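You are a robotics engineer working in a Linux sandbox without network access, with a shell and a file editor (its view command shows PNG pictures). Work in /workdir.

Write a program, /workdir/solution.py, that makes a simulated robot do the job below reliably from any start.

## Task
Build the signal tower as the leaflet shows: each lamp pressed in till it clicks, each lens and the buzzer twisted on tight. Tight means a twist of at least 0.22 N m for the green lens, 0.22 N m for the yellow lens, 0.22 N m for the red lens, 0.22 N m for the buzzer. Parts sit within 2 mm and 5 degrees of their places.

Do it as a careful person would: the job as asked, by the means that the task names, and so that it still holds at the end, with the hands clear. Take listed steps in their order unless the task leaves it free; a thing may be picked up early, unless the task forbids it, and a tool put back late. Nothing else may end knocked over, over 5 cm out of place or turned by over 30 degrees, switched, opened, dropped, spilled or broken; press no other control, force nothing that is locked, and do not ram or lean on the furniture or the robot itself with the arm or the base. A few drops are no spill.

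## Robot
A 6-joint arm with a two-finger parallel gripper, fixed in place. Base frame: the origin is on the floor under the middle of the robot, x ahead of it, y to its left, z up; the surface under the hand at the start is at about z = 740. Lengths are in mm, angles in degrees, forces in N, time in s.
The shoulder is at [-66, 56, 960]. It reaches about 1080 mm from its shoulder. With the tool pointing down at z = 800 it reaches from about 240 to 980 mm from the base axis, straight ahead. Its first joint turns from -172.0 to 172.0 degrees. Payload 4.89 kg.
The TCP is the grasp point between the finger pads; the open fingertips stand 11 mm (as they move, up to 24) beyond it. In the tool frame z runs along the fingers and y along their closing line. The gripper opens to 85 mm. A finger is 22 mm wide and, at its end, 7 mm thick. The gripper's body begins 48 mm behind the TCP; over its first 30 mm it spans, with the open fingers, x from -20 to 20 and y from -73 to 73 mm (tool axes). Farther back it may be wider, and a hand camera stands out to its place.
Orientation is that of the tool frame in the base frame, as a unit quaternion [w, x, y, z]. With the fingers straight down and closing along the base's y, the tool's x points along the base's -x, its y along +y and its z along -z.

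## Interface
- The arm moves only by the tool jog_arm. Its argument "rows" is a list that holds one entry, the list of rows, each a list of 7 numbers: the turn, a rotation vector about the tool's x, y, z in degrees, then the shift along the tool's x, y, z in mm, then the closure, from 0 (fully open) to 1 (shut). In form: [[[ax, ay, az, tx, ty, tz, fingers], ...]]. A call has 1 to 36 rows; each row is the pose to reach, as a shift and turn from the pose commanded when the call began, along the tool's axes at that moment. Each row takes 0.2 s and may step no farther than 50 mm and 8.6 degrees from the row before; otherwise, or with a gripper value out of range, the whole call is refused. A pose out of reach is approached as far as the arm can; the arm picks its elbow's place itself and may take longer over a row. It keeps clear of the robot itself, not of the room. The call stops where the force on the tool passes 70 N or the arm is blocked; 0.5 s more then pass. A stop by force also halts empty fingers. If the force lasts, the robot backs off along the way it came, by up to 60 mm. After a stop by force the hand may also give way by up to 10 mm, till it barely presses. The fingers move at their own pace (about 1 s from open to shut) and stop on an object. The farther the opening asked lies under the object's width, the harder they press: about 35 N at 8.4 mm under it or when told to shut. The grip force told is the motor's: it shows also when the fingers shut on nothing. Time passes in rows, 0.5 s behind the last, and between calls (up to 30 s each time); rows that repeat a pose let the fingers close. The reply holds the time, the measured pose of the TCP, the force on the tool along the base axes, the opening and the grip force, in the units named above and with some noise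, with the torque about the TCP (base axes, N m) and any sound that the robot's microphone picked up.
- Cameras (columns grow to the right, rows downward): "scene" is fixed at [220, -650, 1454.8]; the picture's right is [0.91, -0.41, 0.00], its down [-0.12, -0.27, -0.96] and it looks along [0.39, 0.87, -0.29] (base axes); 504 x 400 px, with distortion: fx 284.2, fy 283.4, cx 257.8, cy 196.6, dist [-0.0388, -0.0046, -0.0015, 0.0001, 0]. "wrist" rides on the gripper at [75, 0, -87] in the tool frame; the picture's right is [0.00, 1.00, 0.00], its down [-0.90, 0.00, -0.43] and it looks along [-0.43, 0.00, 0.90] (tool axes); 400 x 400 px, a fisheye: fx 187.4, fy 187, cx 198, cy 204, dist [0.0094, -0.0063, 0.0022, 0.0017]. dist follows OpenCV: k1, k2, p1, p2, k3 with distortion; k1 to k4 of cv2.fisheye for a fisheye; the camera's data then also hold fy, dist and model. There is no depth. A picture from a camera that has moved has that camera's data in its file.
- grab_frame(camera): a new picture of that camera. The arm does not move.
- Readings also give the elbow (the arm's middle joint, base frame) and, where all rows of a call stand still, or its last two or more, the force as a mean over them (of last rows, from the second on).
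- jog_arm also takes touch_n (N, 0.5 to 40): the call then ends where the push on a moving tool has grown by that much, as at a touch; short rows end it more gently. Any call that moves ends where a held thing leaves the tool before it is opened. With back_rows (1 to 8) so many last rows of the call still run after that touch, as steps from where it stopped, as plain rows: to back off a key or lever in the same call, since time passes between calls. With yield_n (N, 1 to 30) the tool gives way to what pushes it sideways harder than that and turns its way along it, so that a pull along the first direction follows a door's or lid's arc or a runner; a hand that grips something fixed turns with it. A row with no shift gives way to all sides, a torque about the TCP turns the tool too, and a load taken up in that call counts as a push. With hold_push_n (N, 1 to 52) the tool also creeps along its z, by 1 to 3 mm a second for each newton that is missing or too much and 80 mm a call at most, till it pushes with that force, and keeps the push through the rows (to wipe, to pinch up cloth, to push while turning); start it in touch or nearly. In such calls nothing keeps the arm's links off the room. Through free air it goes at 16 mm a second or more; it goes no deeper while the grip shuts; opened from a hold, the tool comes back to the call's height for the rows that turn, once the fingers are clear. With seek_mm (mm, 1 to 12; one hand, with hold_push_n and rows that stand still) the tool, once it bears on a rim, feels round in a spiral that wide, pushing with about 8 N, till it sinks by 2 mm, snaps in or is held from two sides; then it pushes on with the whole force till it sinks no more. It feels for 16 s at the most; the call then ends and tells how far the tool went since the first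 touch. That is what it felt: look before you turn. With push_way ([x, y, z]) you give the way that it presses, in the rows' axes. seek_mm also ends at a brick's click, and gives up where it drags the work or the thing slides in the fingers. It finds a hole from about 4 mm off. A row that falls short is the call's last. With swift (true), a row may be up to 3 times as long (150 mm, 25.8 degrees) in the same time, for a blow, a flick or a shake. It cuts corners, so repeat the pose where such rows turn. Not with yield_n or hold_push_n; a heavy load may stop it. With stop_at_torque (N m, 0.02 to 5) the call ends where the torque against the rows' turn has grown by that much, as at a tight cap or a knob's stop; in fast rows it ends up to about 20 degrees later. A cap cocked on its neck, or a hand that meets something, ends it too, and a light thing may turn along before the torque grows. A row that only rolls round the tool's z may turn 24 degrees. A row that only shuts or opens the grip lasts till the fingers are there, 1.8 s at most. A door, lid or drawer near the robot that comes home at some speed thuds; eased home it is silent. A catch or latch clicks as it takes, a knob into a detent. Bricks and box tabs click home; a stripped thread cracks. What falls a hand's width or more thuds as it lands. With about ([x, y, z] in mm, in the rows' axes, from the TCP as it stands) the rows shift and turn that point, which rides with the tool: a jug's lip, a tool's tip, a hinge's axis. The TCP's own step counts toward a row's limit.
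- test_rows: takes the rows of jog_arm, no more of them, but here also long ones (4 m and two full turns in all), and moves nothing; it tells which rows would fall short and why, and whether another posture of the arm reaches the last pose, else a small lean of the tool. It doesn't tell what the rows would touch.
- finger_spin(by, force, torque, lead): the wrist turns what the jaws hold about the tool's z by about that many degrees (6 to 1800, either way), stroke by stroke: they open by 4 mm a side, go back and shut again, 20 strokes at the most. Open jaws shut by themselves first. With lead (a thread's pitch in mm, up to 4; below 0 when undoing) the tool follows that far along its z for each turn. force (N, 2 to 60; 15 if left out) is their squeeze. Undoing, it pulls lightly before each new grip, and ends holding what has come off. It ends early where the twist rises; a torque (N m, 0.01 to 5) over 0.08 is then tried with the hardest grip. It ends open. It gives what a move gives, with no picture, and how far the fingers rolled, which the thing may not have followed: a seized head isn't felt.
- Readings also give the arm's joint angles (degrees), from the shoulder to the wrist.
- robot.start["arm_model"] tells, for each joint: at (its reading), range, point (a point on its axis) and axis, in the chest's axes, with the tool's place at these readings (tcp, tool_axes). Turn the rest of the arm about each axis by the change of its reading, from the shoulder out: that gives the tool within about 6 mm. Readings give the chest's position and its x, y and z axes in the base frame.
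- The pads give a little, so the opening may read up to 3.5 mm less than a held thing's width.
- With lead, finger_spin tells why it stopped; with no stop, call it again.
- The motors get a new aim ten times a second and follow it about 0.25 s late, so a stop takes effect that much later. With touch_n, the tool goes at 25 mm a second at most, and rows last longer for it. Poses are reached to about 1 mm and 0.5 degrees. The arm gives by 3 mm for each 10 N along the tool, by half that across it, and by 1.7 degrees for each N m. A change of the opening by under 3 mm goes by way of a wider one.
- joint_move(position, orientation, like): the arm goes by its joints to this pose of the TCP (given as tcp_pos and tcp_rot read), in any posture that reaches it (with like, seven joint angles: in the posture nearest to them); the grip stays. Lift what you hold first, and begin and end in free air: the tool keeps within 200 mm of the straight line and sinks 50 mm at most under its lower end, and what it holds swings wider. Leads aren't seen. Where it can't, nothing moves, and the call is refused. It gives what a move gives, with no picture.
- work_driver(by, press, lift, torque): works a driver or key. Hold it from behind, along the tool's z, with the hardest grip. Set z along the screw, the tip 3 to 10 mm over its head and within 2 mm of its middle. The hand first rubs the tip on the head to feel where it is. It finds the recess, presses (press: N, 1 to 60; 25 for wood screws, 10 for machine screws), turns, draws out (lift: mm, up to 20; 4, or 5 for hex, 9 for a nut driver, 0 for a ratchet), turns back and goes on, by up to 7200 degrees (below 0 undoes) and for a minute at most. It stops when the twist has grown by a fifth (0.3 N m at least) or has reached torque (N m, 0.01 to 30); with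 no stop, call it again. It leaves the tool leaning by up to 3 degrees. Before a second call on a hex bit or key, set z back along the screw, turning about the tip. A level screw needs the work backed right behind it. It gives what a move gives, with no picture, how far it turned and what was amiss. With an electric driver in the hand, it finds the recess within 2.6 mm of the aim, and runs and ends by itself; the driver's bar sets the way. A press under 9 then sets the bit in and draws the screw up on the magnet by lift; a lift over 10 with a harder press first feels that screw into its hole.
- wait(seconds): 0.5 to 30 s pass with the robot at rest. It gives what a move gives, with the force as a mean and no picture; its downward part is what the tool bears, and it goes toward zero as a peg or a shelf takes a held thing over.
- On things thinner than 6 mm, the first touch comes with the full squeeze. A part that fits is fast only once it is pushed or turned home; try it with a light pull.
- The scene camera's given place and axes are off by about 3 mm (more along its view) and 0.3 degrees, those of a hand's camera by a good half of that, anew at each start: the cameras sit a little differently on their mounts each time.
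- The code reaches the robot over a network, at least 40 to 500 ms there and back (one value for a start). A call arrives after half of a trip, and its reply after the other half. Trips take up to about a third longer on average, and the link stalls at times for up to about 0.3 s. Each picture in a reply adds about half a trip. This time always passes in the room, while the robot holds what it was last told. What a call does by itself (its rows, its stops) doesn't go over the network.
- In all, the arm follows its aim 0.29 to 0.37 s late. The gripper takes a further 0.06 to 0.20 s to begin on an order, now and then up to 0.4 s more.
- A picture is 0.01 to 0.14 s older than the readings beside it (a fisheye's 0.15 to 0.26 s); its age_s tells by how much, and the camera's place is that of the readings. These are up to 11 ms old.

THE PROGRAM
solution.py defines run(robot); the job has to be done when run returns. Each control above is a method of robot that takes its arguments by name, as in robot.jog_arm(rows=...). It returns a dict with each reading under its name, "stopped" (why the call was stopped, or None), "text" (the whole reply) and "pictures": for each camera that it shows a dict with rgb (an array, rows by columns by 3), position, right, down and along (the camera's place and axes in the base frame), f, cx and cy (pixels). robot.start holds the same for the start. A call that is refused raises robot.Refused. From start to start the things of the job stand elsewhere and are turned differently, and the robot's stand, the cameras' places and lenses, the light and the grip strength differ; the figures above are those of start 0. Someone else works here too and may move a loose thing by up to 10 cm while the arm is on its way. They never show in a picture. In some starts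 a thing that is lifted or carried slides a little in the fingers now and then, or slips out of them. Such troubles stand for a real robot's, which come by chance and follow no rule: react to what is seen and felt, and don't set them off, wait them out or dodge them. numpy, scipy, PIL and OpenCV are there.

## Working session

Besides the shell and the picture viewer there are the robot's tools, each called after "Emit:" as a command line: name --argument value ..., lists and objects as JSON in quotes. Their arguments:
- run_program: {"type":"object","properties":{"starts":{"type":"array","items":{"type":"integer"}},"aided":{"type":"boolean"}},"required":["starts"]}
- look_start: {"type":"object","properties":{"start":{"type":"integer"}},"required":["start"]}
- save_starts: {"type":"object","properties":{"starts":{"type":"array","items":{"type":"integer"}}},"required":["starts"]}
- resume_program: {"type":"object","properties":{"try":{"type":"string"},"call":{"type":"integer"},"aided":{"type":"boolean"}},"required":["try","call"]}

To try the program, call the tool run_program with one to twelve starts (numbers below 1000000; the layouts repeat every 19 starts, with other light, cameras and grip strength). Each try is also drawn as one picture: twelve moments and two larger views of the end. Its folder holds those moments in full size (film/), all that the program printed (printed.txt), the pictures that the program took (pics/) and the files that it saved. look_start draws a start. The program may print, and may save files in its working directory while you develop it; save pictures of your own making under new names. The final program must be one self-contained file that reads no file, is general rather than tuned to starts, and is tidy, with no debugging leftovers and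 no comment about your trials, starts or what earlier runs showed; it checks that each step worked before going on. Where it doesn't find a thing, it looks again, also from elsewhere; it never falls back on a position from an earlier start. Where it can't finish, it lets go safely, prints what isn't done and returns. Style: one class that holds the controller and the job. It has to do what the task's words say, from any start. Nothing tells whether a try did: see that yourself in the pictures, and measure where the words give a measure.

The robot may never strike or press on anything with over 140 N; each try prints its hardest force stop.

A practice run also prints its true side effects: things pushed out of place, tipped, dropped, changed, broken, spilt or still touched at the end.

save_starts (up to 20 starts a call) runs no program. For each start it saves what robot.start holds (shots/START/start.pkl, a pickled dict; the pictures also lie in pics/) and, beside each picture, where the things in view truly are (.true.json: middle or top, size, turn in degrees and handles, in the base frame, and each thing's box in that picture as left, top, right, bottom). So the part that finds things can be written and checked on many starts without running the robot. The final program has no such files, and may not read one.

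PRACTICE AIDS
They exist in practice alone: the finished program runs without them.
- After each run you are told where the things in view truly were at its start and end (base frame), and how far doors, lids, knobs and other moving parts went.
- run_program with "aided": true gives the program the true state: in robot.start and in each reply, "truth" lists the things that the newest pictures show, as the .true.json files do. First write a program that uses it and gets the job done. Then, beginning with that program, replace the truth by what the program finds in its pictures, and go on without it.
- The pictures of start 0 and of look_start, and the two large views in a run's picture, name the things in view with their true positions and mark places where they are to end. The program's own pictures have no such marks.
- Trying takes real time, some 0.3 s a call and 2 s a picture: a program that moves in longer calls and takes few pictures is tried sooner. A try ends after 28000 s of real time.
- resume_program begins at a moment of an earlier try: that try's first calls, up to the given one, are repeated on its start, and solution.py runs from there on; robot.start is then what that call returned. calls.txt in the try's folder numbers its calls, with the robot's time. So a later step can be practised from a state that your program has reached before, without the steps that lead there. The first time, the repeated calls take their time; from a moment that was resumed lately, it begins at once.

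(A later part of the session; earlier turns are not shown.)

```bash
cd /workdir; cat dev/mk.sh; cat dev/p1_vision.py
```

```text
cd /workdir/dev; cat p1_vision.py p2_job.py > sol.py; cat sol.py "$@" > ../solution.py; python3 -m py_compile ../solution.py
"""Builds the signal tower: green, yellow and red lamp, each under its lens, then the buzzer.

Lengths are in mm, angles in degrees, forces in N and torques in N m.
"""
from types import SimpleNamespace

import cv2
import numpy as np
from scipy import ndimage, optimize
from scipy.spatial.transform import Rotation

TABLE = 740.0
UP = np.array([0.0, 0.0, 1.0])
FLAT = np.array([1.0, 1.0, 0.0])
CAMERA = np.array([75.0, 0.0, -87.0])
FULL_OPENING = 85.0

STEPS = ("green lamp", "green lens", "yellow lamp", "yellow lens", "red lamp", "red lens", "buzzer")
COLOURS = ("green", "yellow", "red", "dark")

# Each part is a stack of convex sections round its axis: (look, [(height, radius), ...]).
# "own" stands for the part's colour, "any" for metal and markings.
SHAPES = {
    "lamp": [("any", [(0, 7.5), (12, 7.5)]),
             ("own", [(12, 8.8), (34, 8.8), (37, 7)])],
    "lens": [("any", [(-0.1, 23)]),
             ("own", [(0, 25), (41, 25)]),
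             ("dark", [(41, 25), (48, 25)]),
             ("dark", [(48, 20.5), (55, 20.5)]),
             ("any", [(55, 10.5), (58, 10.5)])],
    "buzzer": [("dark", [(0, 25), (25, 25), (28, 22.5)]),
               ("any", [(28.1, 17)])],
    "base": [("dark", [(0, 35), (5, 35)]),
             ("dark", [(5, 15), (14, 15)]),
             ("any", [(14, 12.5), (44, 12.5)]),
             ("dark", [(44, 21), (48, 25), (75, 25)]),
             ("dark", [(75, 20.5), (82, 20.5)]),
             ("any", [(82, 10.5), (85, 10.5)])],
}
HEIGHT = {"lamp": 37.0, "lens": 58.0, "buzzer": 28.0, "base": 85.0}
RADIUS = {"lamp": 9.0, "lens": 25.0, "buzzer": 25.0, "base": 25.0}
WAIST = {"lamp": 24.5, "lens": 26.0, "buzzer": 14.0, "base": 60.0}  # height of the body's middle
GOOD_MATCH = 0.7


# ---------------------------------------------------------------- geometry

def unit(v):
    return v / (np.linalg.norm(v, axis=-1, keepdims=True) + 1e-12)


def heading(angle):
    return np.array([np.cos(np.radians(angle)), np.sin(np.radians(angle)), 0.0])


def angle_of(v):
    return float(np.degrees(np.arctan2(v[1], v[0])))


def turn(vector):
    return Rotation.from_rotvec(vector, degrees=True).as_matrix()


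def turn_between(a, b):
    """Rotation vector from orientation a to b, in a's axes."""
    return Rotation.from_matrix(a.T @ b).as_rotvec(degrees=True)


def tool_axes(yaw, lean=0.0):
    """Fingers down, the camera facing along yaw; a positive lean points the fingers that way."""
    return np.column_stack([-heading(yaw), heading(yaw + 90), -UP]) @ turn([0, -lean, 0])


def at_height(point, z):
    return np.array([point[0], point[1], z])


def make_part(name, middle, axis=UP):
    """A part with the middle of its body at a point; the axis runs from its foot to its top."""
    kind = name.split()[-1]
    return SimpleNamespace(name=name, kind=kind, colour=name.split()[0], middle=middle, axis=axis,
                           foot=middle - WAIST[kind] * axis)


def on_table(name, place, axis=UP):
    """A part that stands, lies or stands on its head on the table."""
    kind = name.split()[-1]
    height = {1: WAIST[kind], 0: RADIUS[kind], -1: HEIGHT[kind] - WAIST[kind]}[round(axis[2])]
    return make_part(name, at_height(place, TABLE + height), axis)


def circles(part, profile, count=20):
    """Points on the circles (height, radius) round a part's axis."""
    across = unit(np.cross(part.axis, UP if abs(part.axis[2]) < 0.6 else heading(0)))
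    angles = np.linspace(0, 2 * np.pi, count, endpoint=False)[:, None]
    ring = np.cos(angles) * across + np.sin(angles) * np.cross(part.axis, across)
    return np.concatenate([part.foot + height * part.axis + radius * ring for height, radius in profile])


def fingertip(opening):
    """How far the fingertips stand beyond the TCP; they swing on links of 57 mm."""
    return np.sqrt(57 ** 2 - (opening / 2 - 6) ** 2) - 33


def block(front, back):
    """Points that fill the space between two rectangles (z, x from, x to, y from, y to)."""
    def spread(a, b):
        return np.linspace(a, b, int(np.max(np.abs(np.subtract(b, a))) / 12) + 2)
    return np.array([(x, y, z) for z, x0, x1, y0, y1 in spread(front, back)
                     for x in spread(x0, x1) for y in spread(y0, y1)])


def gripper_blocks(opening):
    """Fingers, their links and the palm, in the tool frame."""
    half, tip = opening / 2, fingertip(opening)
    side = [block((tip, -11, 11, half, half + 12), (tip - 40, -14, 14, half, half + 16)),
            block((tip - 40, -19, 19, half, half + 34), (-92, -20, 20, 0, 64 + opening / 12))]
    return side + [b * [1, -1, 1] for b in side] + [block((-48, -20, 20, -42, 42), (-92, -20, 20, -42, 42))]


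def corner_distance(a, b):
    """Distance from a solid, given the distances beyond two of its faces; negative inside."""
    return np.hypot(np.maximum(a, 0), np.maximum(b, 0)) + np.minimum(np.maximum(a, b), 0)


# The camera, its bracket, the plug opposite and the gripper's round body, in the tool frame.
HAND_BOXES = [block((-79, 66, 100, -16, 16), (-117, 66, 100, -16, 16)),
              block((-102, 38, 66, -6, 6), (-126, 38, 66, -6, 6)),
              block((-79, -56, -32, -20, 20), (-123, -56, -32, -20, 20)),
              np.array([38 * heading(angle) - back * UP for angle in range(0, 360, 15) for back in range(90, 190, 16)])]


# ---------------------------------------------------------------- pictures

def ramp(x, low, high):
    return np.clip((x - low) / (high - low), 0, 1)


def project(view, points):
    """Pixels at which points of the base frame show."""
    local = (points - view.position) @ view.axes.T
    k = view.dist
    off_axis = np.hypot(local[..., 0], local[..., 1]) + 1e-9
    angle = np.arctan2(off_axis, local[..., 2])
    if view.fisheye:
        radius = angle * np.polyval([k[3], k[2], k[1], k[0], 1], angle ** 2)
    else:
        slope = np.tan(np.minimum(angle, 1.05))
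        radius = np.where(angle < 1.05, slope * np.polyval([k[1], k[0], 1], slope ** 2), 9)
    return local[..., :2] * (radius / off_axis)[..., None] * view.focal + view.centre


def sample(view, image, points):
    """An image's values where a grid of points shows in it."""
    pixels = project(view, points).astype(np.float32)
    return cv2.remap(image, pixels[..., 0], pixels[..., 1], cv2.INTER_LINEAR)


def with_edges(core, tint):
    """A colour's share in its plain pixels and in the mixed ones round them."""
    level = cv2.dilate(core * tint, np.ones((5, 5), np.uint8))
    return ramp(level, 4, 9) * ramp(tint / np.maximum(level, 1), 0.2, 0.7)


def make_view(picture, shift=0.0, hidden=()):
    """A picture with its camera and, for each pixel, how well it fits the table and each of COLOURS."""
    view = SimpleNamespace(
        position=np.array(picture["position"]) + shift, dist=picture.get("dist", np.zeros(5)),
        axes=np.array([picture["right"], picture["down"], picture["along"]]),
        focal=np.array([picture["f"], picture.get("fy", picture["f"])]),
        centre=np.array([picture["cx"], picture["cy"]]), fisheye=picture.get("model") == "fisheye")
    rgb = cv2.GaussianBlur(np.asarray(picture["rgb"], np.float32), (0, 0), 0.5)
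    valid = np.ones(rgb.shape[:2], np.uint8)
    if view.fisheye:
        rows, columns = np.indices(valid.shape)
        valid[np.hypot(columns - view.centre[0], rows - view.centre[1]) > 1.1 * view.focal[0]] = 0
    for points in hidden:
        cv2.fillConvexPoly(valid, cv2.convexHull(project(view, points).round().astype(np.int32)), 0)
    view.valid = cv2.erode(valid, np.ones((7, 7), np.uint8)).astype(np.float32)

    # The blue table top is the reference for brightness and colour cast.
    hue, saturation, value = cv2.split(cv2.cvtColor(rgb, cv2.COLOR_RGB2HSV))
    blue = (abs(hue - 212) < 20) & (saturation > 0.3) & (value > 70)
    if blue.sum() > 2000:
        rgb = rgb * np.float32([100, 135, 175]) / np.median(rgb[blue], axis=0)
    r, g, b = cv2.split(rgb)
    scale = rgb.max(axis=2) + 25
    tint = g - 0.533 * r - 0.467 * b  # nought for the table and for all greys
    green = ramp((g - np.maximum(r, 0.5 * r + 0.55 * b)) / scale, 0.06, 0.22)
    yellow = ramp((np.minimum(r, g) - b) / scale, 0.05, 0.25) * (1 - green)
    red = ramp(-tint / scale, 0.05, 0.11) * ramp(r - g, 2, 10)
    green, yellow, red = with_edges(green, tint), with_edges(yellow, tint), with_edges(red, -tint)
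    plain = np.clip(1 - 2 * (green + yellow + red), 0, 1)
    view.table = plain * ramp((b - r) / scale, 0.17, 0.27) * ramp(b, 55, 85)
    fringe = (1 - cv2.erode(plain, np.ones((5, 5), np.uint8))) * ramp(g, 65, 90)
    dark = plain * (1 - fringe) * (1 - ramp(b - r, 22, 50)) * (1 - ramp(b, 100, 140))
    view.colours = np.dstack([green, yellow, red, dark])
    view.rgb = rgb
    return view


def paint(view, part, pixels, seen, canvas):
    """Draws a part over a canvas of pixels; also gives each pixel's distance from its outline."""
    level = (view.position - part.foot) @ part.axis
    outside = np.full(len(pixels), np.inf)
    far_to_near = sorted(SHAPES[part.kind], key=lambda s: -abs(np.clip(level, s[1][0][0], s[1][-1][0]) - level))
    for look, profile in far_to_near:
        corners = cv2.convexHull(project(view, circles(part, profile)).astype(np.float32))[:, 0]
        normals = unit(np.roll(corners, -1, axis=0) - corners)[:, ::-1] * np.float32([1, -1])
        distance = (normals @ pixels.T - (normals * corners).sum(axis=1)[:, None]).max(axis=0)
        cover = 0.5 - 0.5 * np.tanh(distance)[:, None]
        if look == "any":
            colour = seen
        else:
            colour = np.eye(4, dtype=np.float32)[COLOURS.index(part.colour if look == "own" else look)]
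        canvas = canvas + cover * (colour - canvas)
        outside = np.minimum(outside, distance)
    return canvas, outside


def bounds(view, part, margin):
    pixels = project(view, circles(part, [ring for _, profile in SHAPES[part.kind] for ring in profile], 12))
    margin = 2 + margin * view.focal[0] / np.linalg.norm(part.middle - view.position)
    return (pixels.min(axis=0) - margin).astype(int), (pixels.max(axis=0) + margin).astype(int) + 2


def cut_patch(view, part, others):
    """The pixels round a part, with what the other parts put behind it and in front of it."""
    low, high = np.maximum(bounds(view, part, 10), 0)
    rows, columns = np.nonzero(view.valid[low[1]:high[1], low[0]:high[0]])
    pixels = np.column_stack([columns + low[0], rows + low[1]])
    seen = view.colours[pixels[:, 1], pixels[:, 0]]
    pixels = pixels.astype(np.float32)
    behind, keep = np.zeros_like(seen), np.ones(len(seen), bool)
    for other in sorted(others, key=lambda o: -np.linalg.norm(o.middle - view.position)):
        other_low, other_high = bounds(view, other, 0)
        if len(seen) and (other_low < high).all() and (other_high > low).all():
            behind, outside = paint(view, other, pixels, seen, behind)
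            if np.linalg.norm(other.middle - view.position) < np.linalg.norm(part.middle - view.position):
                keep &= outside > 1
    return SimpleNamespace(view=view, pixels=pixels[keep], seen=seen[keep], behind=behind[keep])


def cut_patches(views, part, others):
    return [patch for patch in (cut_patch(view, part, others) for view in views) if len(patch.pixels)]


def compare(part, patches):
    """Differences between the drawn part and the pictures, and a match of at most 1."""
    differences, wrong, expected = [np.zeros(1)], 3.0, 3.0
    for patch in patches:
        drawn, outside = paint(patch.view, part, patch.pixels, patch.seen, patch.behind)
        difference = drawn - patch.seen
        differences.append(difference.ravel())
        wrong += (difference[outside < 3] ** 2).sum()
        expected += ((drawn - patch.behind) ** 2).sum()
    return np.concatenate(differences), 1 - wrong / expected


def slid_on_table(part, change):
    return make_part(part.name, part.middle + change * FLAT, turn(4 * change[2] * UP) @ part.axis)


def fit(part, views, others, moved=slid_on_table):
    """Moves a part, by the three freedoms of `moved`, till its drawing agrees with the pictures."""
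    patches = cut_patches(views, part, others)
    for _ in range(16):
        difference = compare(part, patches)[0]
        slopes = np.array([compare(moved(part, 0.2 * e), patches)[0] - difference for e in np.eye(3)]) / 0.2
        step = np.clip(-np.linalg.solve(slopes @ slopes.T + 0.05 * np.eye(3), slopes @ difference), -4, 4)
        part = moved(part, step)
        if np.abs(step).max() < 0.03:
            break
    part.match = compare(part, cut_patches(views, part, others))[1]
    return part


def table_grid(centre, half, cell):
    steps = np.arange(-half, half + 1, cell)
    x, y = np.meshgrid(centre[0] + steps, centre[1] + steps, indexing="ij")
    return np.dstack([x, y, np.full(x.shape, TABLE)])


def solid_places(views, grid, height, channels, radius):
    """Middles of the patches, at a height over the table, that show the given colours in every view."""
    points = grid + height * UP
    agreed, count = np.ones(grid.shape[:2], bool), 0
    for view in views:
        valid = sample(view, view.valid, points) > 0.5
        agreed &= ~valid | (sample(view, view.colours[..., channels].sum(axis=2), points) > 0.3)
        count = count + valid
    agreed = ndimage.binary_fill_holes(agreed & (count >= min(2, len(views))))
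    cell = grid[1, 0, 0] - grid[0, 0, 0]
    depth = ndimage.gaussian_filter(ndimage.distance_transform_edt(agreed) * cell, 0.7)
    peaks = (depth >= radius) & (depth == ndimage.maximum_filter(depth, 7))
    labels, number = ndimage.label(peaks, np.ones((3, 3)))
    return [grid[labels == label].mean(axis=0) for label in range(1, number + 1)]


def guesses(name, views, grid, fallen):
    """Poses in which a part might be."""
    kind = name.split()[-1]
    channels = [COLOURS.index(name.split()[0])] if " " in name else []
    channels += [] if kind == "lamp" else [COLOURS.index("dark")]
    height = {"lamp": 10 if fallen else 24, "lens": 25, "buzzer": 14, "base": 60}[kind]
    axes = [-UP] + [heading(angle) for angle in range(0, 360, 30)] if fallen else [UP]
    places = solid_places(views, grid, height, channels, 0.35 * RADIUS[kind])
    return [on_table(name, place, axis) for place in places for axis in axes]


def overlap(a, b):
    return np.linalg.norm((a.middle - b.middle)[:2]) < 0.75 * (RADIUS[a.kind] + RADIUS[b.kind])


def has_table_round(part, views):
    """Tells a real part from its print on the leaflet."""
    ring = circles(on_table(part.name, part.middle), [(0, RADIUS[part.kind] + 18)])[None]
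    return np.max([sample(view, view.table * view.valid, ring) for view in views], axis=0).mean() > 0.35


def best_fit(candidates, views, others):
    """The candidate pose that, once fitted, explains the pictures best."""
    candidates = [c for c in candidates if has_table_round(c, views) and not any(overlap(c, o) for o in others)]
    candidates.sort(key=lambda c: -compare(c, cut_patches(views, c, others))[1])
    fits = [fit(c, views, others) for c in candidates[:3]]
    fits = [f for f in fits if not any(overlap(f, o) for o in others)]
    return max(fits, key=lambda f: f.match, default=None)


def find_parts(names, views, grid, known):
    """The named parts that the views show on the table, the plainest ones first."""
    upright = {name: guesses(name, views, grid, False) for name in names}
    first = [best_fit(upright[name], views, known) for name in names]
    found = {}
    for part in sorted(filter(None, first), key=lambda p: -p.match):
        if part.match > GOOD_MATCH and not any(overlap(part, other) for other in found.values()):
            found[part.name] = part
    for name in sorted(names, key=lambda n: n not in found):
        others = known + [part for part in found.values() if part.name != name]
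        part = best_fit([found.pop(name)] if name in found else upright[name], views, others)
        if name != "base" and (part is None or part.match < 0.85):
            fallen = best_fit(guesses(name, views, grid, True), views, others)
            part = max(filter(None, [part, fallen]), key=lambda p: p.match, default=None)
        if part and part.match > GOOD_MATCH:
            found[name] = part
    return found
```

```bash
cd /workdir; wc dev/p2_job.py; sed -n 1,420p dev/p2_job.py
```

```text
  586  3432 31294 dev/p2_job.py


# ---------------------------------------------------------------- the robot and its job

SEAT = TABLE + 75.0  # where the first lamp and the first lens sit
STOREY = 48.0
SOCKET_DEPTH = 10.0
GRIP_HEIGHT = {"lamp": 29.0, "lens": 34.0, "buzzer": 18.0}  # of the pinch point over the part's foot
OPENING = {"lamp": 36.0, "lens": 68.0, "buzzer": 68.0}
PINCH_DEPTH = 11.0  # of the pinch point behind the fingertips
OVER_PARTS = TABLE + 75.0
LOOK_HEIGHT = TABLE + 188.0
LEAFLET_HEIGHT = 270.0
TIGHT = 0.32
CELL = 3.0
# Rounds of camera places, ahead and to the left of the parts' middle as the robot sees it.
SURVEY_PLACES = ([(-60, -170), (-230, 0), (-60, 170)], [(40, 300), (60, 0), (40, -300)],
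                 [(-250, -260), (-380, 0), (-250, 260)])


class SignalTowerJob:
    """Finds the parts with the hand's camera and builds them up on the base."""

    def __init__(self, robot):
        self.robot = robot
        self.opening = FULL_OPENING
        self.heard = ""
        self.read(robot.start)
        self.read_arm_model()
        self.camera_shift = np.zeros(3)  # error of the hand camera's mount, in the tool frame
        self.centre = None  # of the place where the parts stand
        self.ground = None  # what else stands on the table
        self.tower = []
        self.loose = {}
        self.held = None  # the part in the fingers, in the tool frame

    # ------------------------------------------------------------ moving

    def read(self, reply):
        self.reply = reply
        self.position = np.array(reply["tcp_pos"], float)
        self.axes = Rotation.from_quat(np.roll(reply["tcp_rot"], -1)).as_matrix()
        self.push = reply.get("mean force", reply["contact_force"])[2]
        self.heard += f" {reply.get('heard', '')}"

    @staticmethod
    def poses_between(start, end, step, turn_step):
        shift, rotation = end[0] - start[0], turn_between(start[1], end[1])
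        count = int(np.ceil(max(np.linalg.norm(shift) / step, np.linalg.norm(rotation) / turn_step, 0.1)))
        return [(start[0] + t * shift, start[1] @ turn(t * rotation)) for t in np.arange(1, count + 1) / count]

    def jog(self, poses, **options):
        """Leads the tool through poses; returns why it was stopped, or None."""
        for first in range(0, len(poses), 36):
            rows = [np.r_[turn_between(self.axes, axes), (position - self.position) @ self.axes,
                          1 - self.opening / FULL_OPENING].tolist() for position, axes in poses[first:first + 36]]
            self.read(self.robot.jog_arm(rows=[rows], **options))
            if self.held and self.reply["gripper_width"] < 1.3 * RADIUS[self.held.kind]:
                name, self.held = self.held.name, None
                raise RuntimeError(f"the {name} left the fingers")
            if self.reply["stopped"]:
                break
        return self.reply["stopped"]

    def move(self, position, axes=None, step=25.0, **options):
        goal = (position, self.axes if axes is None else axes)
        return self.jog(self.poses_between((self.position, self.axes), goal, step, 7.0) + [goal] * 2, **options)

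    def rest(self, rows=3, **options):
        return self.jog([(self.position, self.axes)] * rows, **options)

    def set_fingers(self, opening):
        self.opening = opening
        self.rest()

    def settle(self, position, axes, tolerance=0.35):
        """Works off the joints' play till the tool stands right over a place."""
        for attempt in range(5):
            error, rotation = position - self.position, turn_between(self.axes, axes)
            askew = attempt == 0 and np.linalg.norm(rotation[:2]) > 0.4
            if np.linalg.norm(error[:2]) < tolerance and abs(error[2]) < 1 and not askew:
                break
            gain = 1.0 if np.linalg.norm(error) > 2 else 0.6
            self.move(self.position + gain * error, self.axes @ turn(0.7 * askew * rotation))

    def ease_off(self):
        """Takes the push out of the arm, so that it doesn't spring down when the fingers open."""
        for _ in range(3):
            if self.push > 2.5:
                self.move(self.position + 0.33 * self.push * UP)

    # ------------------------------------------------------------ reach and clearance

    def read_arm_model(self):
        start = self.robot.start
        model = start["arm_model"]
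        points, axes = np.array(model["point"]), np.array(model["axis"])
        self.arm = SimpleNamespace(
            model=model, origin=start["chest position"] + points[0] @ np.array(start["chest axes"]),
            upper=np.linalg.norm(np.cross(points[3] - points[1], axes[1])),
            fore=np.linalg.norm(np.cross(points[4] - points[3], axes[1])),
            side=(points[5] - points[0]) @ axes[1], wrist=abs((points[6] - points[5]) @ axes[5]),
            tool=(model["tcp"] - points[5]) @ axes[6])

    def pose_at(self, joints):
        """The tool's pose at given joint angles."""
        model, chest = self.arm.model, np.array(self.robot.start["chest axes"]).T
        position, axes = np.array(model["tcp"]), np.array(model["tool_axes"]).T
        for i in reversed(range(len(joints))):
            rotation = turn(np.multiply(model["axis"][i], joints[i] - model["at"][i]))
            position, axes = model["point"][i] + rotation @ (position - model["point"][i]), rotation @ axes
        return self.robot.start["chest position"] + chest @ position, chest @ axes

    def bearing(self, point):
        return angle_of(point - self.arm.origin)

    def posture(self, position, axes):
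        """Where the wrist's joints and the elbow stand at a pose, and whether the arm can take it."""
        arm, along = self.arm, axes[:, 2]
        third = position - arm.tool * along
        radius = max(np.linalg.norm((third - arm.origin)[:2]), arm.side)
        swing = self.bearing(third) - np.degrees(np.arcsin(arm.side / radius))
        left = heading(swing + 90)
        outward = unit(np.cross(along, left))
        second = third - arm.wrist * outward
        first = second - arm.side * left
        span = np.linalg.norm(first - arm.origin)
        line = (first - arm.origin) / span
        share = min((span ** 2 + arm.upper ** 2 - arm.fore ** 2) / (2 * span), arm.upper)
        elbow = arm.origin + share * line + np.sqrt(arm.upper ** 2 - share ** 2) * np.cross(line, left)
        roll = angle_of([-axes[:, 0] @ outward, axes[:, 1] @ outward])
        possible = (230 < span < arm.upper + arm.fore - 10 and abs(roll) < 160 and abs(along @ left) < 0.92
                    and along @ unit(first - elbow) > -0.6)
        return SimpleNamespace(wrist=(first, second, third), elbow=elbow, roll=roll, possible=possible)

    def hand_points(self, opening, held):
        """Points all over the gripper, its camera and what it holds, in the tool frame."""
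        if held is None:
            return np.concatenate(gripper_blocks(opening) + HAND_BOXES)
        outline = [circles(held, profile, 12) for _, profile in SHAPES[held.kind]]
        return np.concatenate(gripper_blocks(2 * RADIUS[held.kind]) + HAND_BOXES + outline)

    def distances(self, points, parts):
        """How far points are from the given parts, and how far from all else on the table."""
        to_parts = np.full(len(points), 500.0)
        for part in parts:
            offset = points - part.foot
            level = offset @ part.axis
            radial = np.sqrt(np.maximum((offset ** 2).sum(axis=1) - level ** 2, 0))
            for height, radius in [(HEIGHT[part.kind], RADIUS[part.kind])] + [(6, 35)] * (part.kind == "base"):
                to_parts = np.minimum(to_parts, corner_distance(radial - radius, np.maximum(level - height, -level)))
        if self.ground is None:
            return to_parts, points[:, 2] - TABLE - LEAFLET_HEIGHT
        cells = ((points - self.ground.grid[0, 0])[:, :2] / CELL).T
        low, tall = (ndimage.map_coordinates(distance, cells, order=1, mode="nearest")
                     for distance in (self.ground.to_low, self.ground.to_tall))
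        height = points[:, 2] - TABLE
        leaning_card = np.maximum(0.89 * tall + 0.45 * height, height - LEAFLET_HEIGHT)
        return to_parts, np.minimum(corner_distance(low, height - 14), leaning_card)

    def clearance(self, position, axes, hand, parts):
        """The least gap round the hand and arm at a pose; far below nought if it is out of reach."""
        posture = self.posture(position, axes)
        if not posture.possible:
            return -500.0
        first, second, third = posture.wrist
        hand = position + hand @ axes.T
        wrist = np.concatenate([np.linspace(position - 185 * axes[:, 2], third, 3), np.linspace(third, second, 4),
                                np.linspace(second, first, 5)])
        forearm = np.linspace(first, posture.elbow, 12)
        to_parts, to_ground = self.distances(np.concatenate([hand, wrist, forearm]), parts)
        gaps = np.minimum(to_parts, to_ground)
        behind_fingers = (hand - position) @ axes[:, 2] < -14
        return min(gaps[:len(hand)].min(), gaps[len(hand):-len(forearm)].min() - 62, to_parts[-len(forearm):].min() - 55,
                   hand[behind_fingers, 2].min() - TABLE + 3, wrist[:, 2].min() - TABLE - 62)

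    def others(self, name=None):
        return self.tower + [part for part in self.loose.values() if part.name != name]

    def drawn_in(self, position, axes):
        """The position nearest to a given one, toward the robot, that is within reach."""
        for _ in range(40):
            if self.posture(position, axes).possible:
                break
            position = position - 10 * heading(self.bearing(position))
        return position

    def route(self, goal, height):
        """Poses that lead up to a height, across, and down to the goal, never rolling past the wrist's stop."""
        start = (self.position, self.axes)
        rise, fall = [(self.drawn_in(at_height(p, max(height, p[2])), axes), axes) for p, axes in (start, goal)]
        rolls = [self.posture(*pose).roll for pose in (rise, fall)]
        unrolled = [(p, axes @ turn(-roll * UP)) for (p, axes), roll in zip((rise, fall), rolls)]
        swing = turn_between(unrolled[0][1], unrolled[1][1])
        count = int(max(np.linalg.norm(fall[0] - rise[0]) / 28, (np.linalg.norm(swing) + abs(np.diff(rolls)[0])) / 7.5)) + 1
        across = [(rise[0] + t * (fall[0] - rise[0]),
                   unrolled[0][1] @ turn(t * swing) @ turn(np.interp(t, [0, 1], rolls) * UP))
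                  for t in np.arange(1, count + 1) / count]
        return self.poses_between(start, rise, 20, 7) + [rise] + across + [fall] + self.poses_between(fall, goal, 20, 7)

    def travel(self, position, axes):
        """Goes to a pose by the lowest way that is clear of everything."""
        parts = self.others()
        hand = self.hand_points(max(self.opening, self.reply["gripper_width"]), self.held)
        ends = [(self.position, self.axes), (position, axes)]
        needed = min(16, min(self.clearance(*pose, hand, parts) for pose in ends) - 1.5)
        lowest = max(OVER_PARTS - min((hand @ a[2]).min() for _, a in ends), min(self.position[2], position[2]))
        best_gap, best = -np.inf, None
        for height in np.arange(lowest, max(lowest, TABLE + 370) + 1, 20):
            poses = self.route(ends[1], height)
            gap = min(self.clearance(*pose, hand, parts) for pose in poses)
            if gap > best_gap:
                best_gap, best = gap, poses
            if gap >= max(needed, -20):
                break
        if best_gap < max(min(needed, 3), -100):
            raise RuntimeError("there is no clear way for the hand")
        if self.jog(best + ends[1:] * 2):
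            raise RuntimeError(f"the hand was stopped on its way ({self.reply['stopped']})")
        if np.linalg.norm(self.position - position) > 10:
            raise RuntimeError("the hand fell short of its goal")

    # ------------------------------------------------------------ looking

    def look(self, hide_fingers=True):
        picture = self.robot.grab_frame(camera="wrist")["pictures"]["wrist"]
        blocks = gripper_blocks(self.reply["gripper_width"]) if hide_fingers else []
        return make_view(picture, self.axes @ self.camera_shift, [self.position + b @ self.axes.T for b in blocks])

    def face(self, bearing):
        """Raises the arm, elbow up, and swings it round to a bearing."""
        joints = np.array(self.reply["joint angles"], float)
        for swing in (joints[0], np.clip(bearing - 15, -165, 165)):
            goal = np.array([swing, -8, 0, 98, 90, 90, 0])
            for step in np.linspace(joints, goal, int(np.abs(goal - joints)[:6].max() / 35) + 2)[1:]:
                position, axes = self.pose_at(step)
                try:
                    self.read(self.robot.joint_move(position=position.tolist(), like=step.tolist(),
                                                    orientation=np.roll(Rotation.from_matrix(axes).as_quat(), 1).tolist()))
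                except self.robot.Refused:
                    continue
            joints = goal
        if np.abs(self.reply["joint angles"] - joints).max() > 10:
            raise RuntimeError("the arm can't turn to the table")

    def spot_parts(self, views):
        """Roughly where the green parts, and the coloured ones near them, stand; None if no view shows them."""
        grid = table_grid(self.arm.origin, 1150, 5.0)
        spots = [[], [], []]
        for view in views:
            table = ndimage.uniform_filter(sample(view, view.table * view.valid, grid + 20 * UP), 25)
            for channel in range(3):
                colour = sample(view, view.colours[..., channel] * view.valid, grid + 20 * UP)
                labels, _ = ndimage.label((colour > 0.5) & (table > 0.5))
                spots[channel] += [grid[box].mean(axis=(0, 1)) for box in ndimage.find_objects(labels)
                                   if 3 <= min(labels[box].shape) and max(labels[box].shape) < 30]
        if not spots[0]:
            return None
        every = np.array(sum(spots, []))
        return max((every[np.linalg.norm(every - green, axis=1) < 330] for green in spots[0]), key=len).mean(axis=0)

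    def find_workplace(self):
        """Turns toward the parts, looking all round if the first pictures don't show them."""
        self.centre = self.spot_parts([make_view(picture) for picture in self.robot.start["pictures"].values()])
        for bearing in [self.bearing(self.centre)] * (self.centre is not None) + [0, 55, 110, -55, -110]:
            self.face(bearing)
            self.move(self.position, tool_axes(bearing, 20))
            self.centre = self.spot_parts([self.look()])
            if self.centre is not None:
                return
        raise RuntimeError("the parts are nowhere to be seen")

    def survey(self, names):
        """Finds the named parts from high up, and from further places while any is missing."""
        bearing = self.bearing(self.centre)
        grid = table_grid(self.centre, 600, CELL)
        self.loose, self.opening, views = {}, FULL_OPENING, []
        for places in SURVEY_PLACES:
            for ahead, left in places:
                axes = tool_axes(bearing - left / 8, np.clip(-ahead / 8, 0, 25))
                camera = at_height(self.centre + ahead * heading(bearing) + left * heading(bearing + 90), TABLE + 410)
                self.travel(self.drawn_in(camera - axes @ CAMERA, axes), axes)
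                views.append(self.look())
            self.loose.update(find_parts([n for n in names if n not in self.loose], views[-3:], grid, self.others()))
            if len(self.loose) == len(names):
                break
        self.map_ground(views, grid)

    def map_ground(self, views, grid):
        """Maps how far each place is from low things, such as the lamp rack, and from wide ones, such as the leaflets."""
        free = np.max([sample(view, view.table * view.valid, grid) for view in views], axis=0) > 0.3
        for part in self.others():
            reach = {"base": 50, "lamp": 20}.get(part.kind, 38) + 14 * (abs(part.axis[2]) < 0.5)
            free |= np.linalg.norm((grid - part.middle)[..., :2], axis=2) < reach
        free = ndimage.binary_closing(free, np.ones((5, 5)))  # tape lines and specks are no obstacles
        tall = ndimage.binary_opening(~free, np.ones((13, 13)))
        to_low, to_tall = (CELL * (ndimage.distance_transform_edt(~taken) - ndimage.distance_transform_edt(taken))
                           for taken in (~free, tall))
        self.ground = SimpleNamespace(grid=grid, to_low=to_low, to_tall=to_tall)

    def refit(self, part, view):
        """A part's pose as a close view shows it, or None if it isn't there any more."""
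        others = [other for other in self.others() if other.name != part.name]
        seen = fit(part, [view], others)
        return seen if seen.match > 0.6 and np.linalg.norm(seen.middle - part.middle) < 15 else None

    def measure_base(self):
        """Looks straight down on the base with the hand turned four ways, which also shows the camera's error."""
        base, equations, places = self.loose["base"], [], []
        for offset in (-125, -60, 50, 110):
            axes = tool_axes(self.bearing(base.middle) + offset)
            self.travel(at_height(base.middle, TABLE + 225) - axes @ CAMERA, axes)
            base = self.refit(base, self.look())
            if base is None:
                raise RuntimeError("the base doesn't show from close by")
            equations.append(np.hstack([np.eye(2), -self.axes[:2, :2]]))
            places.append(base.middle[:2])
        solution, misfit = np.linalg.lstsq(np.vstack(equations), np.concatenate(places), rcond=None)[:2]
        if misfit[0] > 4:
            raise RuntimeError("the views of the base disagree")
        self.camera_shift[:2] += solution[2:]
        self.tower = [on_table("base", solution[:2])]
        self.centre = self.tower[0].foot
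        del self.loose["base"]

    def look_down_on(self, part, yaw):
        """Measures a part from straight above, or from as nearly above as the arm gets."""
        hand, parts, bearing = self.hand_points(self.opening, None), self.others(), self.bearing(part.middle)
        choices = [(at_height(part.middle, LOOK_HEIGHT + rise), tool_axes(yaw + offset))
                   for rise in (0, 50, 110, 170) for offset in (0, 30, -30, 60, -60, 90, -90)]
        choices += [(at_height(part.middle - back * heading(bearing), LOOK_HEIGHT + rise), tool_axes(bearing, 30))
                    for rise in (0, 80, 160) for back in range(0, 300, 25)]
        for camera, axes in choices:
            if self.clearance(camera - axes @ CAMERA, axes, hand, parts) > 12:
                self.travel(camera - axes @ CAMERA, axes)
                return self.refit(part, self.look())
        raise RuntimeError(f"the camera can't get near the {part.name}")

    # ------------------------------------------------------------ picking and setting down

    @staticmethod
    def grasp_position(part, axes):
        """Where the TCP stands to pinch a part, with the fingers' corners clear of the table."""
        tip = fingertip(2 * RADIUS[part.kind])
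        pinch = part.foot + GRIP_HEIGHT[part.kind] * UP if part.axis[2] > 0.5 else part.middle
        position = pinch - (tip - PINCH_DEPTH) * axes[:, 2]
        corner = position[2] + tip * axes[2, 2] - 11 * abs(axes[2, 0])
        return position + max(0, TABLE + 2.5 - corner) * UP

    def hover(self, position, axes, hand):
        """The pose over a low one at which the hand is above all loose parts."""
        return at_height(position, max(position[2] + 20, OVER_PARTS - (hand @ axes[2]).min())), axes

    def descent_clearance(self, position, axes, hand, parts):
        gap = self.clearance(position, axes, hand, parts)
        if gap > 0:
            for point in np.linspace(position, self.hover(position, axes, hand)[0], 4)[1:]:
                gap = min(gap, self.clearance(point, axes, hand, parts))
        return gap

    def grasps(self, part, leans, parts):
        """The clear ways to take a part at the given leans, the best first."""
        hand, bearing = self.hand_points(OPENING[part.kind], None), self.bearing(part.middle)
        lying = abs(part.axis[2]) < 0.5
        found = []
        for yaw in angle_of(part.axis) + np.array([0, 180]) if lying else bearing + np.arange(-160, 150, 10):
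            for lean in leans:
                axes = tool_axes(yaw, lean)
                gap = self.descent_clearance(self.grasp_position(part, axes), axes, hand, parts)
                if gap > 3:
                    merit = min(gap, 16) + 2 * heading(yaw) @ heading(bearing) - abs(lean) / 10
                    found.append(SimpleNamespace(yaw=yaw, axes=axes, gap=gap, merit=merit))
        return sorted(found, key=lambda grasp: -grasp.merit)

    def straight_grasp(self, part, extra=()):
        """The best grasp from straight above on an upright part, or None."""
        found = self.grasps(part, [0], self.others(part.name) + list(extra)) if part.axis[2] > 0.5 else []
        return found[0] if found else None

    def pick(self, name, plan):
        """Takes a part from the table with the grasp that `plan` chooses for it."""
        self.opening = OPENING[self.loose[name].kind]
        part = self.look_down_on(self.loose[name], plan(self.loose[name]).yaw)
        grasp = part and plan(part)
        if not grasp:
            raise RuntimeError(f"the {name} isn't where it was")
        self.loose[name] = part
        position = self.grasp_position(part, grasp.axes)
        self.travel(*self.hover(position, grasp.axes, self.hand_points(self.opening, None)))
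        self.check_in_place(part)
        if self.move(position, grasp.axes, touch_n=5):
            raise RuntimeError(f"the hand touched something on its way down to the {name}")
        self.settle(position, grasp.axes, 0.7)
        self.check_in_place(part)
        self.set_fingers(0)
        if abs(self.reply["gripper_width"] - 2 * RADIUS[part.kind] + 1) > 3:
            raise RuntimeError(f"the fingers didn't close on the {name}")
        del self.loose[name]
        self.held = make_part(name, (part.middle - self.position) @ self.axes * [1, 0, 1],
                              unit(part.axis @ self.axes * [1, 0, 1]))
        self.look(False)

    def check_in_place(self, part):
        seen = self.refit(part, self.look())
        if seen is None or np.linalg.norm(seen.middle - part.middle) > 6:
            raise RuntimeError(f"the {part.name} isn't where it should be")

    def let_go(self):
        """Opens the fingers and lifts them clear of what they held."""
        self.ease_off()
        held, self.held = self.held, None
        self.set_fingers(OPENING[held.kind])
        self.move(self.position + 45 * UP, step=12)

    def holding_pose(self, held, part, yaw):
        """The pose, facing along yaw, in which the hand has what it holds at a given place."""
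        level = part.axis @ tool_axes(yaw)
        axes = tool_axes(yaw, angle_of(held.axis[[2, 0]]) - angle_of(level[[2, 0]]))
        return part.middle - axes @ held.middle, axes
```

```bash
cd /workdir; sed -n '421,$p' dev/p2_job.py; cat dev/p3_dev.py; ls dev runs
```

```text
    def free_places(self, name):
        """Places on the table, in easy reach, with room round them."""
        points = self.ground.grid[::8, ::8].reshape(-1, 3)
        room = np.minimum(*self.distances(points, self.others(name)))
        to_tower = np.linalg.norm(points - self.centre, axis=1)
        radius = np.linalg.norm((points - self.arm.origin)[:, :2], axis=1)
        merit = np.minimum(room, 90) - to_tower / 10
        usable = (room > 50) & (to_tower > 125) & (to_tower < 400) & (radius > 450) & (radius < 820)
        chosen = []
        for point in points[usable][np.argsort(-merit[usable])]:
            if len(chosen) < 5 and all(np.linalg.norm(point - other) > 70 for other in chosen):
                chosen.append(point)
        return chosen

    def plan_set_down(self, held):
        """Where and how to put a held part on the table: upright if the hand can lean so far, else on its side."""
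        hand, parts = self.hand_points(OPENING[held.kind], None), self.others(held.name)
        for upright in (True, False):
            choices = []
            for place in self.free_places(held.name):
                for yaw in self.bearing(place) + np.arange(-150, 151, 30):
                    axis = UP if upright else -np.sign(held.axis[0]) * heading(yaw)
                    part = on_table(held.name, place, axis)
                    gap = self.descent_clearance(*self.holding_pose(held, part, yaw), hand, parts)
                    if gap > 5 and (upright or self.righting_grasps(part)):
                        merit = min(gap, 16) - heading(yaw) @ self.axes[:, 0]
                        choices.append(SimpleNamespace(part=part, yaw=yaw, merit=merit))
                if choices:
                    return max(choices, key=lambda choice: choice.merit)
        return None

    def righting_grasps(self, part):
        """Grasps that come from a fallen part's top end, so that the hand can stand it up."""
        found = self.grasps(part, [-50, -42, -34, 34, 42], self.others(part.name))
        return [grasp for grasp in found if grasp.axes[:, 2] @ part.axis < -0.5]

    def fetching_grasp(self, part):
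        """The best grasp on a part that is far off, hemmed in or fallen, or None."""
        if part.axis[2] > 0.5:
            found = self.grasps(part, [0, 15, -15, 25, -25, 35, -35, 43, 50], self.others(part.name))
        elif part.axis[2] < -0.5:
            found = self.grasps(part, [-45, -35, 35, 45], self.others(part.name))
        else:
            found = self.righting_grasps(part) or self.grasps(part, [0, 15, -15, 30, -30], self.others(part.name))
        return found[0] if found else None

    def set_down(self):
        """Puts the held part on a free place of the table."""
        plan = self.plan_set_down(self.held)
        if plan is None:
            raise RuntimeError(f"there is no room for the {self.held.name}")
        position, axes = self.holding_pose(self.held, plan.part, plan.yaw)
        self.travel(*self.hover(position, axes, self.hand_points(0, self.held)))
        self.look(False)
        self.move(position + 8 * UP, axes, touch_n=4)
        self.move(position - 5 * UP, axes, step=1.5, touch_n=3)
        self.let_go()
        self.loose[plan.part.name] = plan.part

    def bring_to_hand(self, name, extra=()):
        """Moves or rights a part until it can be taken from straight above."""
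        for _ in range(4):
            if self.straight_grasp(self.loose[name], extra):
                return
            if not self.fetching_grasp(self.loose[name]):
                break
            self.pick(name, self.fetching_grasp)
            self.set_down()
        raise RuntimeError(f"the {name} can't be brought to hand")

    # ------------------------------------------------------------ building

    def place_of(self, name):
        """A part as it sits in the finished tower."""
        seat = SEAT + STOREY * (STEPS.index(name) // 2)
        return make_part(name, at_height(self.centre, seat + WAIST[name.split()[-1]]))

    def press_in(self, place):
        """Presses the held lamp into its socket till it clicks."""
        home, axes = self.holding_pose(self.held, place, self.bearing(self.centre))
        self.travel(home + (SOCKET_DEPTH + 20) * UP, axes)
        self.look(False)
        self.settle(home + (SOCKET_DEPTH + 3) * UP, axes)
        self.heard = ""
        self.move(self.position - (SOCKET_DEPTH + 8) * UP, step=1.5, touch_n=8)
        if "snap" not in self.heard and self.position[2] > home[2] + 4:
            self.rest(5, hold_push_n=12, seek_mm=3)
        if "snap" not in self.heard:
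            self.rest(8, hold_push_n=18)
        if "snap" not in self.heard:
            raise RuntimeError(f"the {place.name} didn't click")

    def twist_on(self, place):
        """Sets the held lens or buzzer on its neck and twists it clockwise to its stop."""
        home, axes = self.holding_pose(self.held, place, self.bearing(self.centre) + 20)
        self.travel(home + ((HEIGHT["lamp"] if place.kind == "lens" else SOCKET_DEPTH) + 18) * UP, axes)
        self.look(False)
        self.move(home + 14 * UP, axes, touch_n=4)
        self.settle(home + 12 * UP, axes)
        self.move(self.position - 16 * UP, step=1.5, touch_n=5)
        if self.position[2] > home[2] + 3.5:
            self.rest(5, hold_push_n=8, seek_mm=4)
        if self.position[2] > home[2] + 3.5:
            raise RuntimeError(f"the {place.name} doesn't go down over its neck")
        self.rest(4, hold_push_n=6)
        turned = 0
        while self.reply["moment"][2] < TIGHT:
            if turned > 150:
                raise RuntimeError(f"the {place.name} doesn't come tight")
            torque = self.reply["moment"][2]
            angle, pace = (10, 2.0) if torque < 0.1 else (8, 0.4)
            goal = (self.position + 0.2 * (self.push - 6) * UP, turn(-angle * UP) @ self.axes)
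            self.jog(self.poses_between((self.position, self.axes), goal, 5, pace) + [goal] * 2,
                     stop_at_torque=TIGHT + 0.05 - torque)
            turned += angle

    def remaining(self):
        return [name for name in STEPS if all(part.name != name for part in self.tower)]

    def build(self):
        """Does whatever is left to do, from a fresh look at the table."""
        if self.centre is None:
            self.find_workplace()
        names = self.remaining() + ["base"] * (not self.tower)
        self.survey(names)
        if not self.tower:
            if "base" not in self.loose:
                raise RuntimeError("the base is nowhere to be seen")
            self.measure_base()
        for name in self.remaining():
            if name in self.loose:
                self.bring_to_hand(name, [self.place_of(n) for n in STEPS[:STEPS.index(name)]])
        for name in self.remaining():
            if name not in self.loose:
                raise RuntimeError(f"the {name} is nowhere to be seen")
            self.bring_to_hand(name)
            self.pick(name, self.straight_grasp)
            place = self.place_of(name)
            self.press_in(place) if place.kind == "lamp" else self.twist_on(place)
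            self.let_go()
            self.tower.append(place)
            self.check_in_place(place)

    def back_off(self):
        """Gets the hand empty and up in free air."""
        if not self.held:
            self.set_fingers(min(FULL_OPENING, max(self.opening, self.reply["gripper_width"] + 15)))
        self.move(self.drawn_in(self.position + 55 * UP, self.axes), step=12)
        if self.held:
            self.set_down()

    def run(self):
        for _ in range(6):
            try:
                self.build()
                break
            except (RuntimeError, self.robot.Refused) as trouble:
                print(f"Looking again: {trouble}.")
                self.back_off()
        self.move(self.drawn_in(self.position + 40 * UP, self.axes))
        left = self.remaining()
        print("Not done: " + ", ".join(left) if left else "The signal tower is built.")


def run(robot):
    SignalTowerJob(robot).run()


import pickle, time, inspect
class DevJob(SignalTowerJob):
    def __init__(s, robot):
        s.logf=open('log.txt','w'); s.n=0; s.npic=0
        super().__init__(robot)
    def log(s,*a):
        print(*a,file=s.logf,flush=True)
    def who(s):
        skip={'read','jog','move','rest','who','look','run','build','log','<module>'}
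        f=inspect.currentframe(); out=[]
        while f:
            if f.f_code.co_name not in skip and f.f_code.co_name not in out and 'self' in f.f_locals and f.f_locals['self'] is s: out.append(f.f_code.co_name)
            f=f.f_back
        return '<'.join(out[:2])
    def read(s,r):
        super().read(r)
        extra={k:v for k,v in r.items() if k not in ('text','time','tcp_pos','tcp_rot','contact_force','mean force','moment','gripper_width','gripper_force','truth','pictures','elbow','arm_model') and not k.startswith(('joint','chest','stopped in')) and v}
        s.log(s.n,f"t{r['time']:.0f}",s.who(),r['tcp_pos'],'y%.1f'%angle_of(-s.axes[:,0]),'l%.1f'%np.degrees(np.arccos(min(1,-s.axes[2,2]))),'F',np.round(r.get('mean force',r['contact_force']),1).tolist(),'M',r['moment'][2],'w',r['gripper_width'],r['gripper_force'],str(extra)[:200] if extra else '')
        s.n+=1
    def look(s,hide_fingers=True):
        real=s.robot; got={}
        def grab(camera):
            got.update(real.grab_frame(camera=camera)); return got
        s.robot=SimpleNamespace(grab_frame=grab)
        try: v=super().look(hide_fingers)
        finally: s.robot=real
        s.truth={t['name']:t for t in got.get('truth',[])}
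        pickle.dump(dict(pic=got['pictures']['wrist'],r={k:x for k,x in s.reply.items() if k!='pictures'},truth=got.get('truth',[]),shift=s.camera_shift,held=s.held,others=s.others(),who=s.who()),open(f'x_{s.n:03d}.pkl','wb'))
        note=''
        if s.held and s.held.name in s.truth:
            t=s.truth[s.held.name]; c=s.held.foot+HEIGHT[s.held.kind]/2*s.held.axis
            note=f"HELD {s.held.name} true-est {((np.array(t['centre'])-s.position)@s.axes-c).round(1)} tilt {t['tilt']} est {np.degrees(np.arccos(min(1,(s.axes@s.held.axis)[2]))):.1f}"
        s.log(s.n,'PIC',s.who(),note); s.n+=1
        return v
    def err(s,p):
        t=s.truth.get(p.name)
        return ((p.foot+HEIGHT[p.kind]/2*p.axis-t['centre']).round(1),t['tilt']) if t else ''
    def refit(s,part,view):
        r=super().refit(part,view); q=r or fit(part,[view],[o for o in s.others() if o.name!=part.name])
        s.log('  FIT' if r else '  NOFIT',part.name,q.middle.round(2),'d %.1f'%np.linalg.norm(q.middle-part.middle),'m %.2f'%q.match,*s.err(q))
        return r
    def survey(s,names):
        t=time.time(); super().survey(names)
        for p in s.loose.values(): s.log('  SURVEY',p.name,p.middle.round(),p.axis.round(2),'m %.2f'%p.match,*s.err(p))
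        if len(s.loose)<len(names): print('missing',[n for n in names if n not in s.loose])
    def measure_base(s):
        super().measure_base(); s.log('  BASE',s.centre.round(2),s.camera_shift.round(2))
    def set_down(s):
        print('set down',s.held.name,'at call',s.n); super().set_down()
    def back_off(s):
        print('  at call',s.n); super().back_off()

def run(robot):
    t=time.process_time(); DevJob(robot).run(); print('cpu %.0f'%(time.process_time()-t))
dev:
base.py
cam.py
e1.py
e2.py
e3.py
e4.py
e5.py
e6.py
e7.py
e8.py
e9.py
mk.sh
p1_vision.py
p2_job.py
p3_dev.py
sheet.py
sol.py
t1.py
t2.py
t3.py
v1.py
v2.py

runs:
002_start2
003_start2
004_start2
005_start2
006_start2
007_start2
008_start19
008_start20
008_start22
008_start34
009_start2
010_start1
010_start15
010_start2
011_start15
013_start2
014_start2
```

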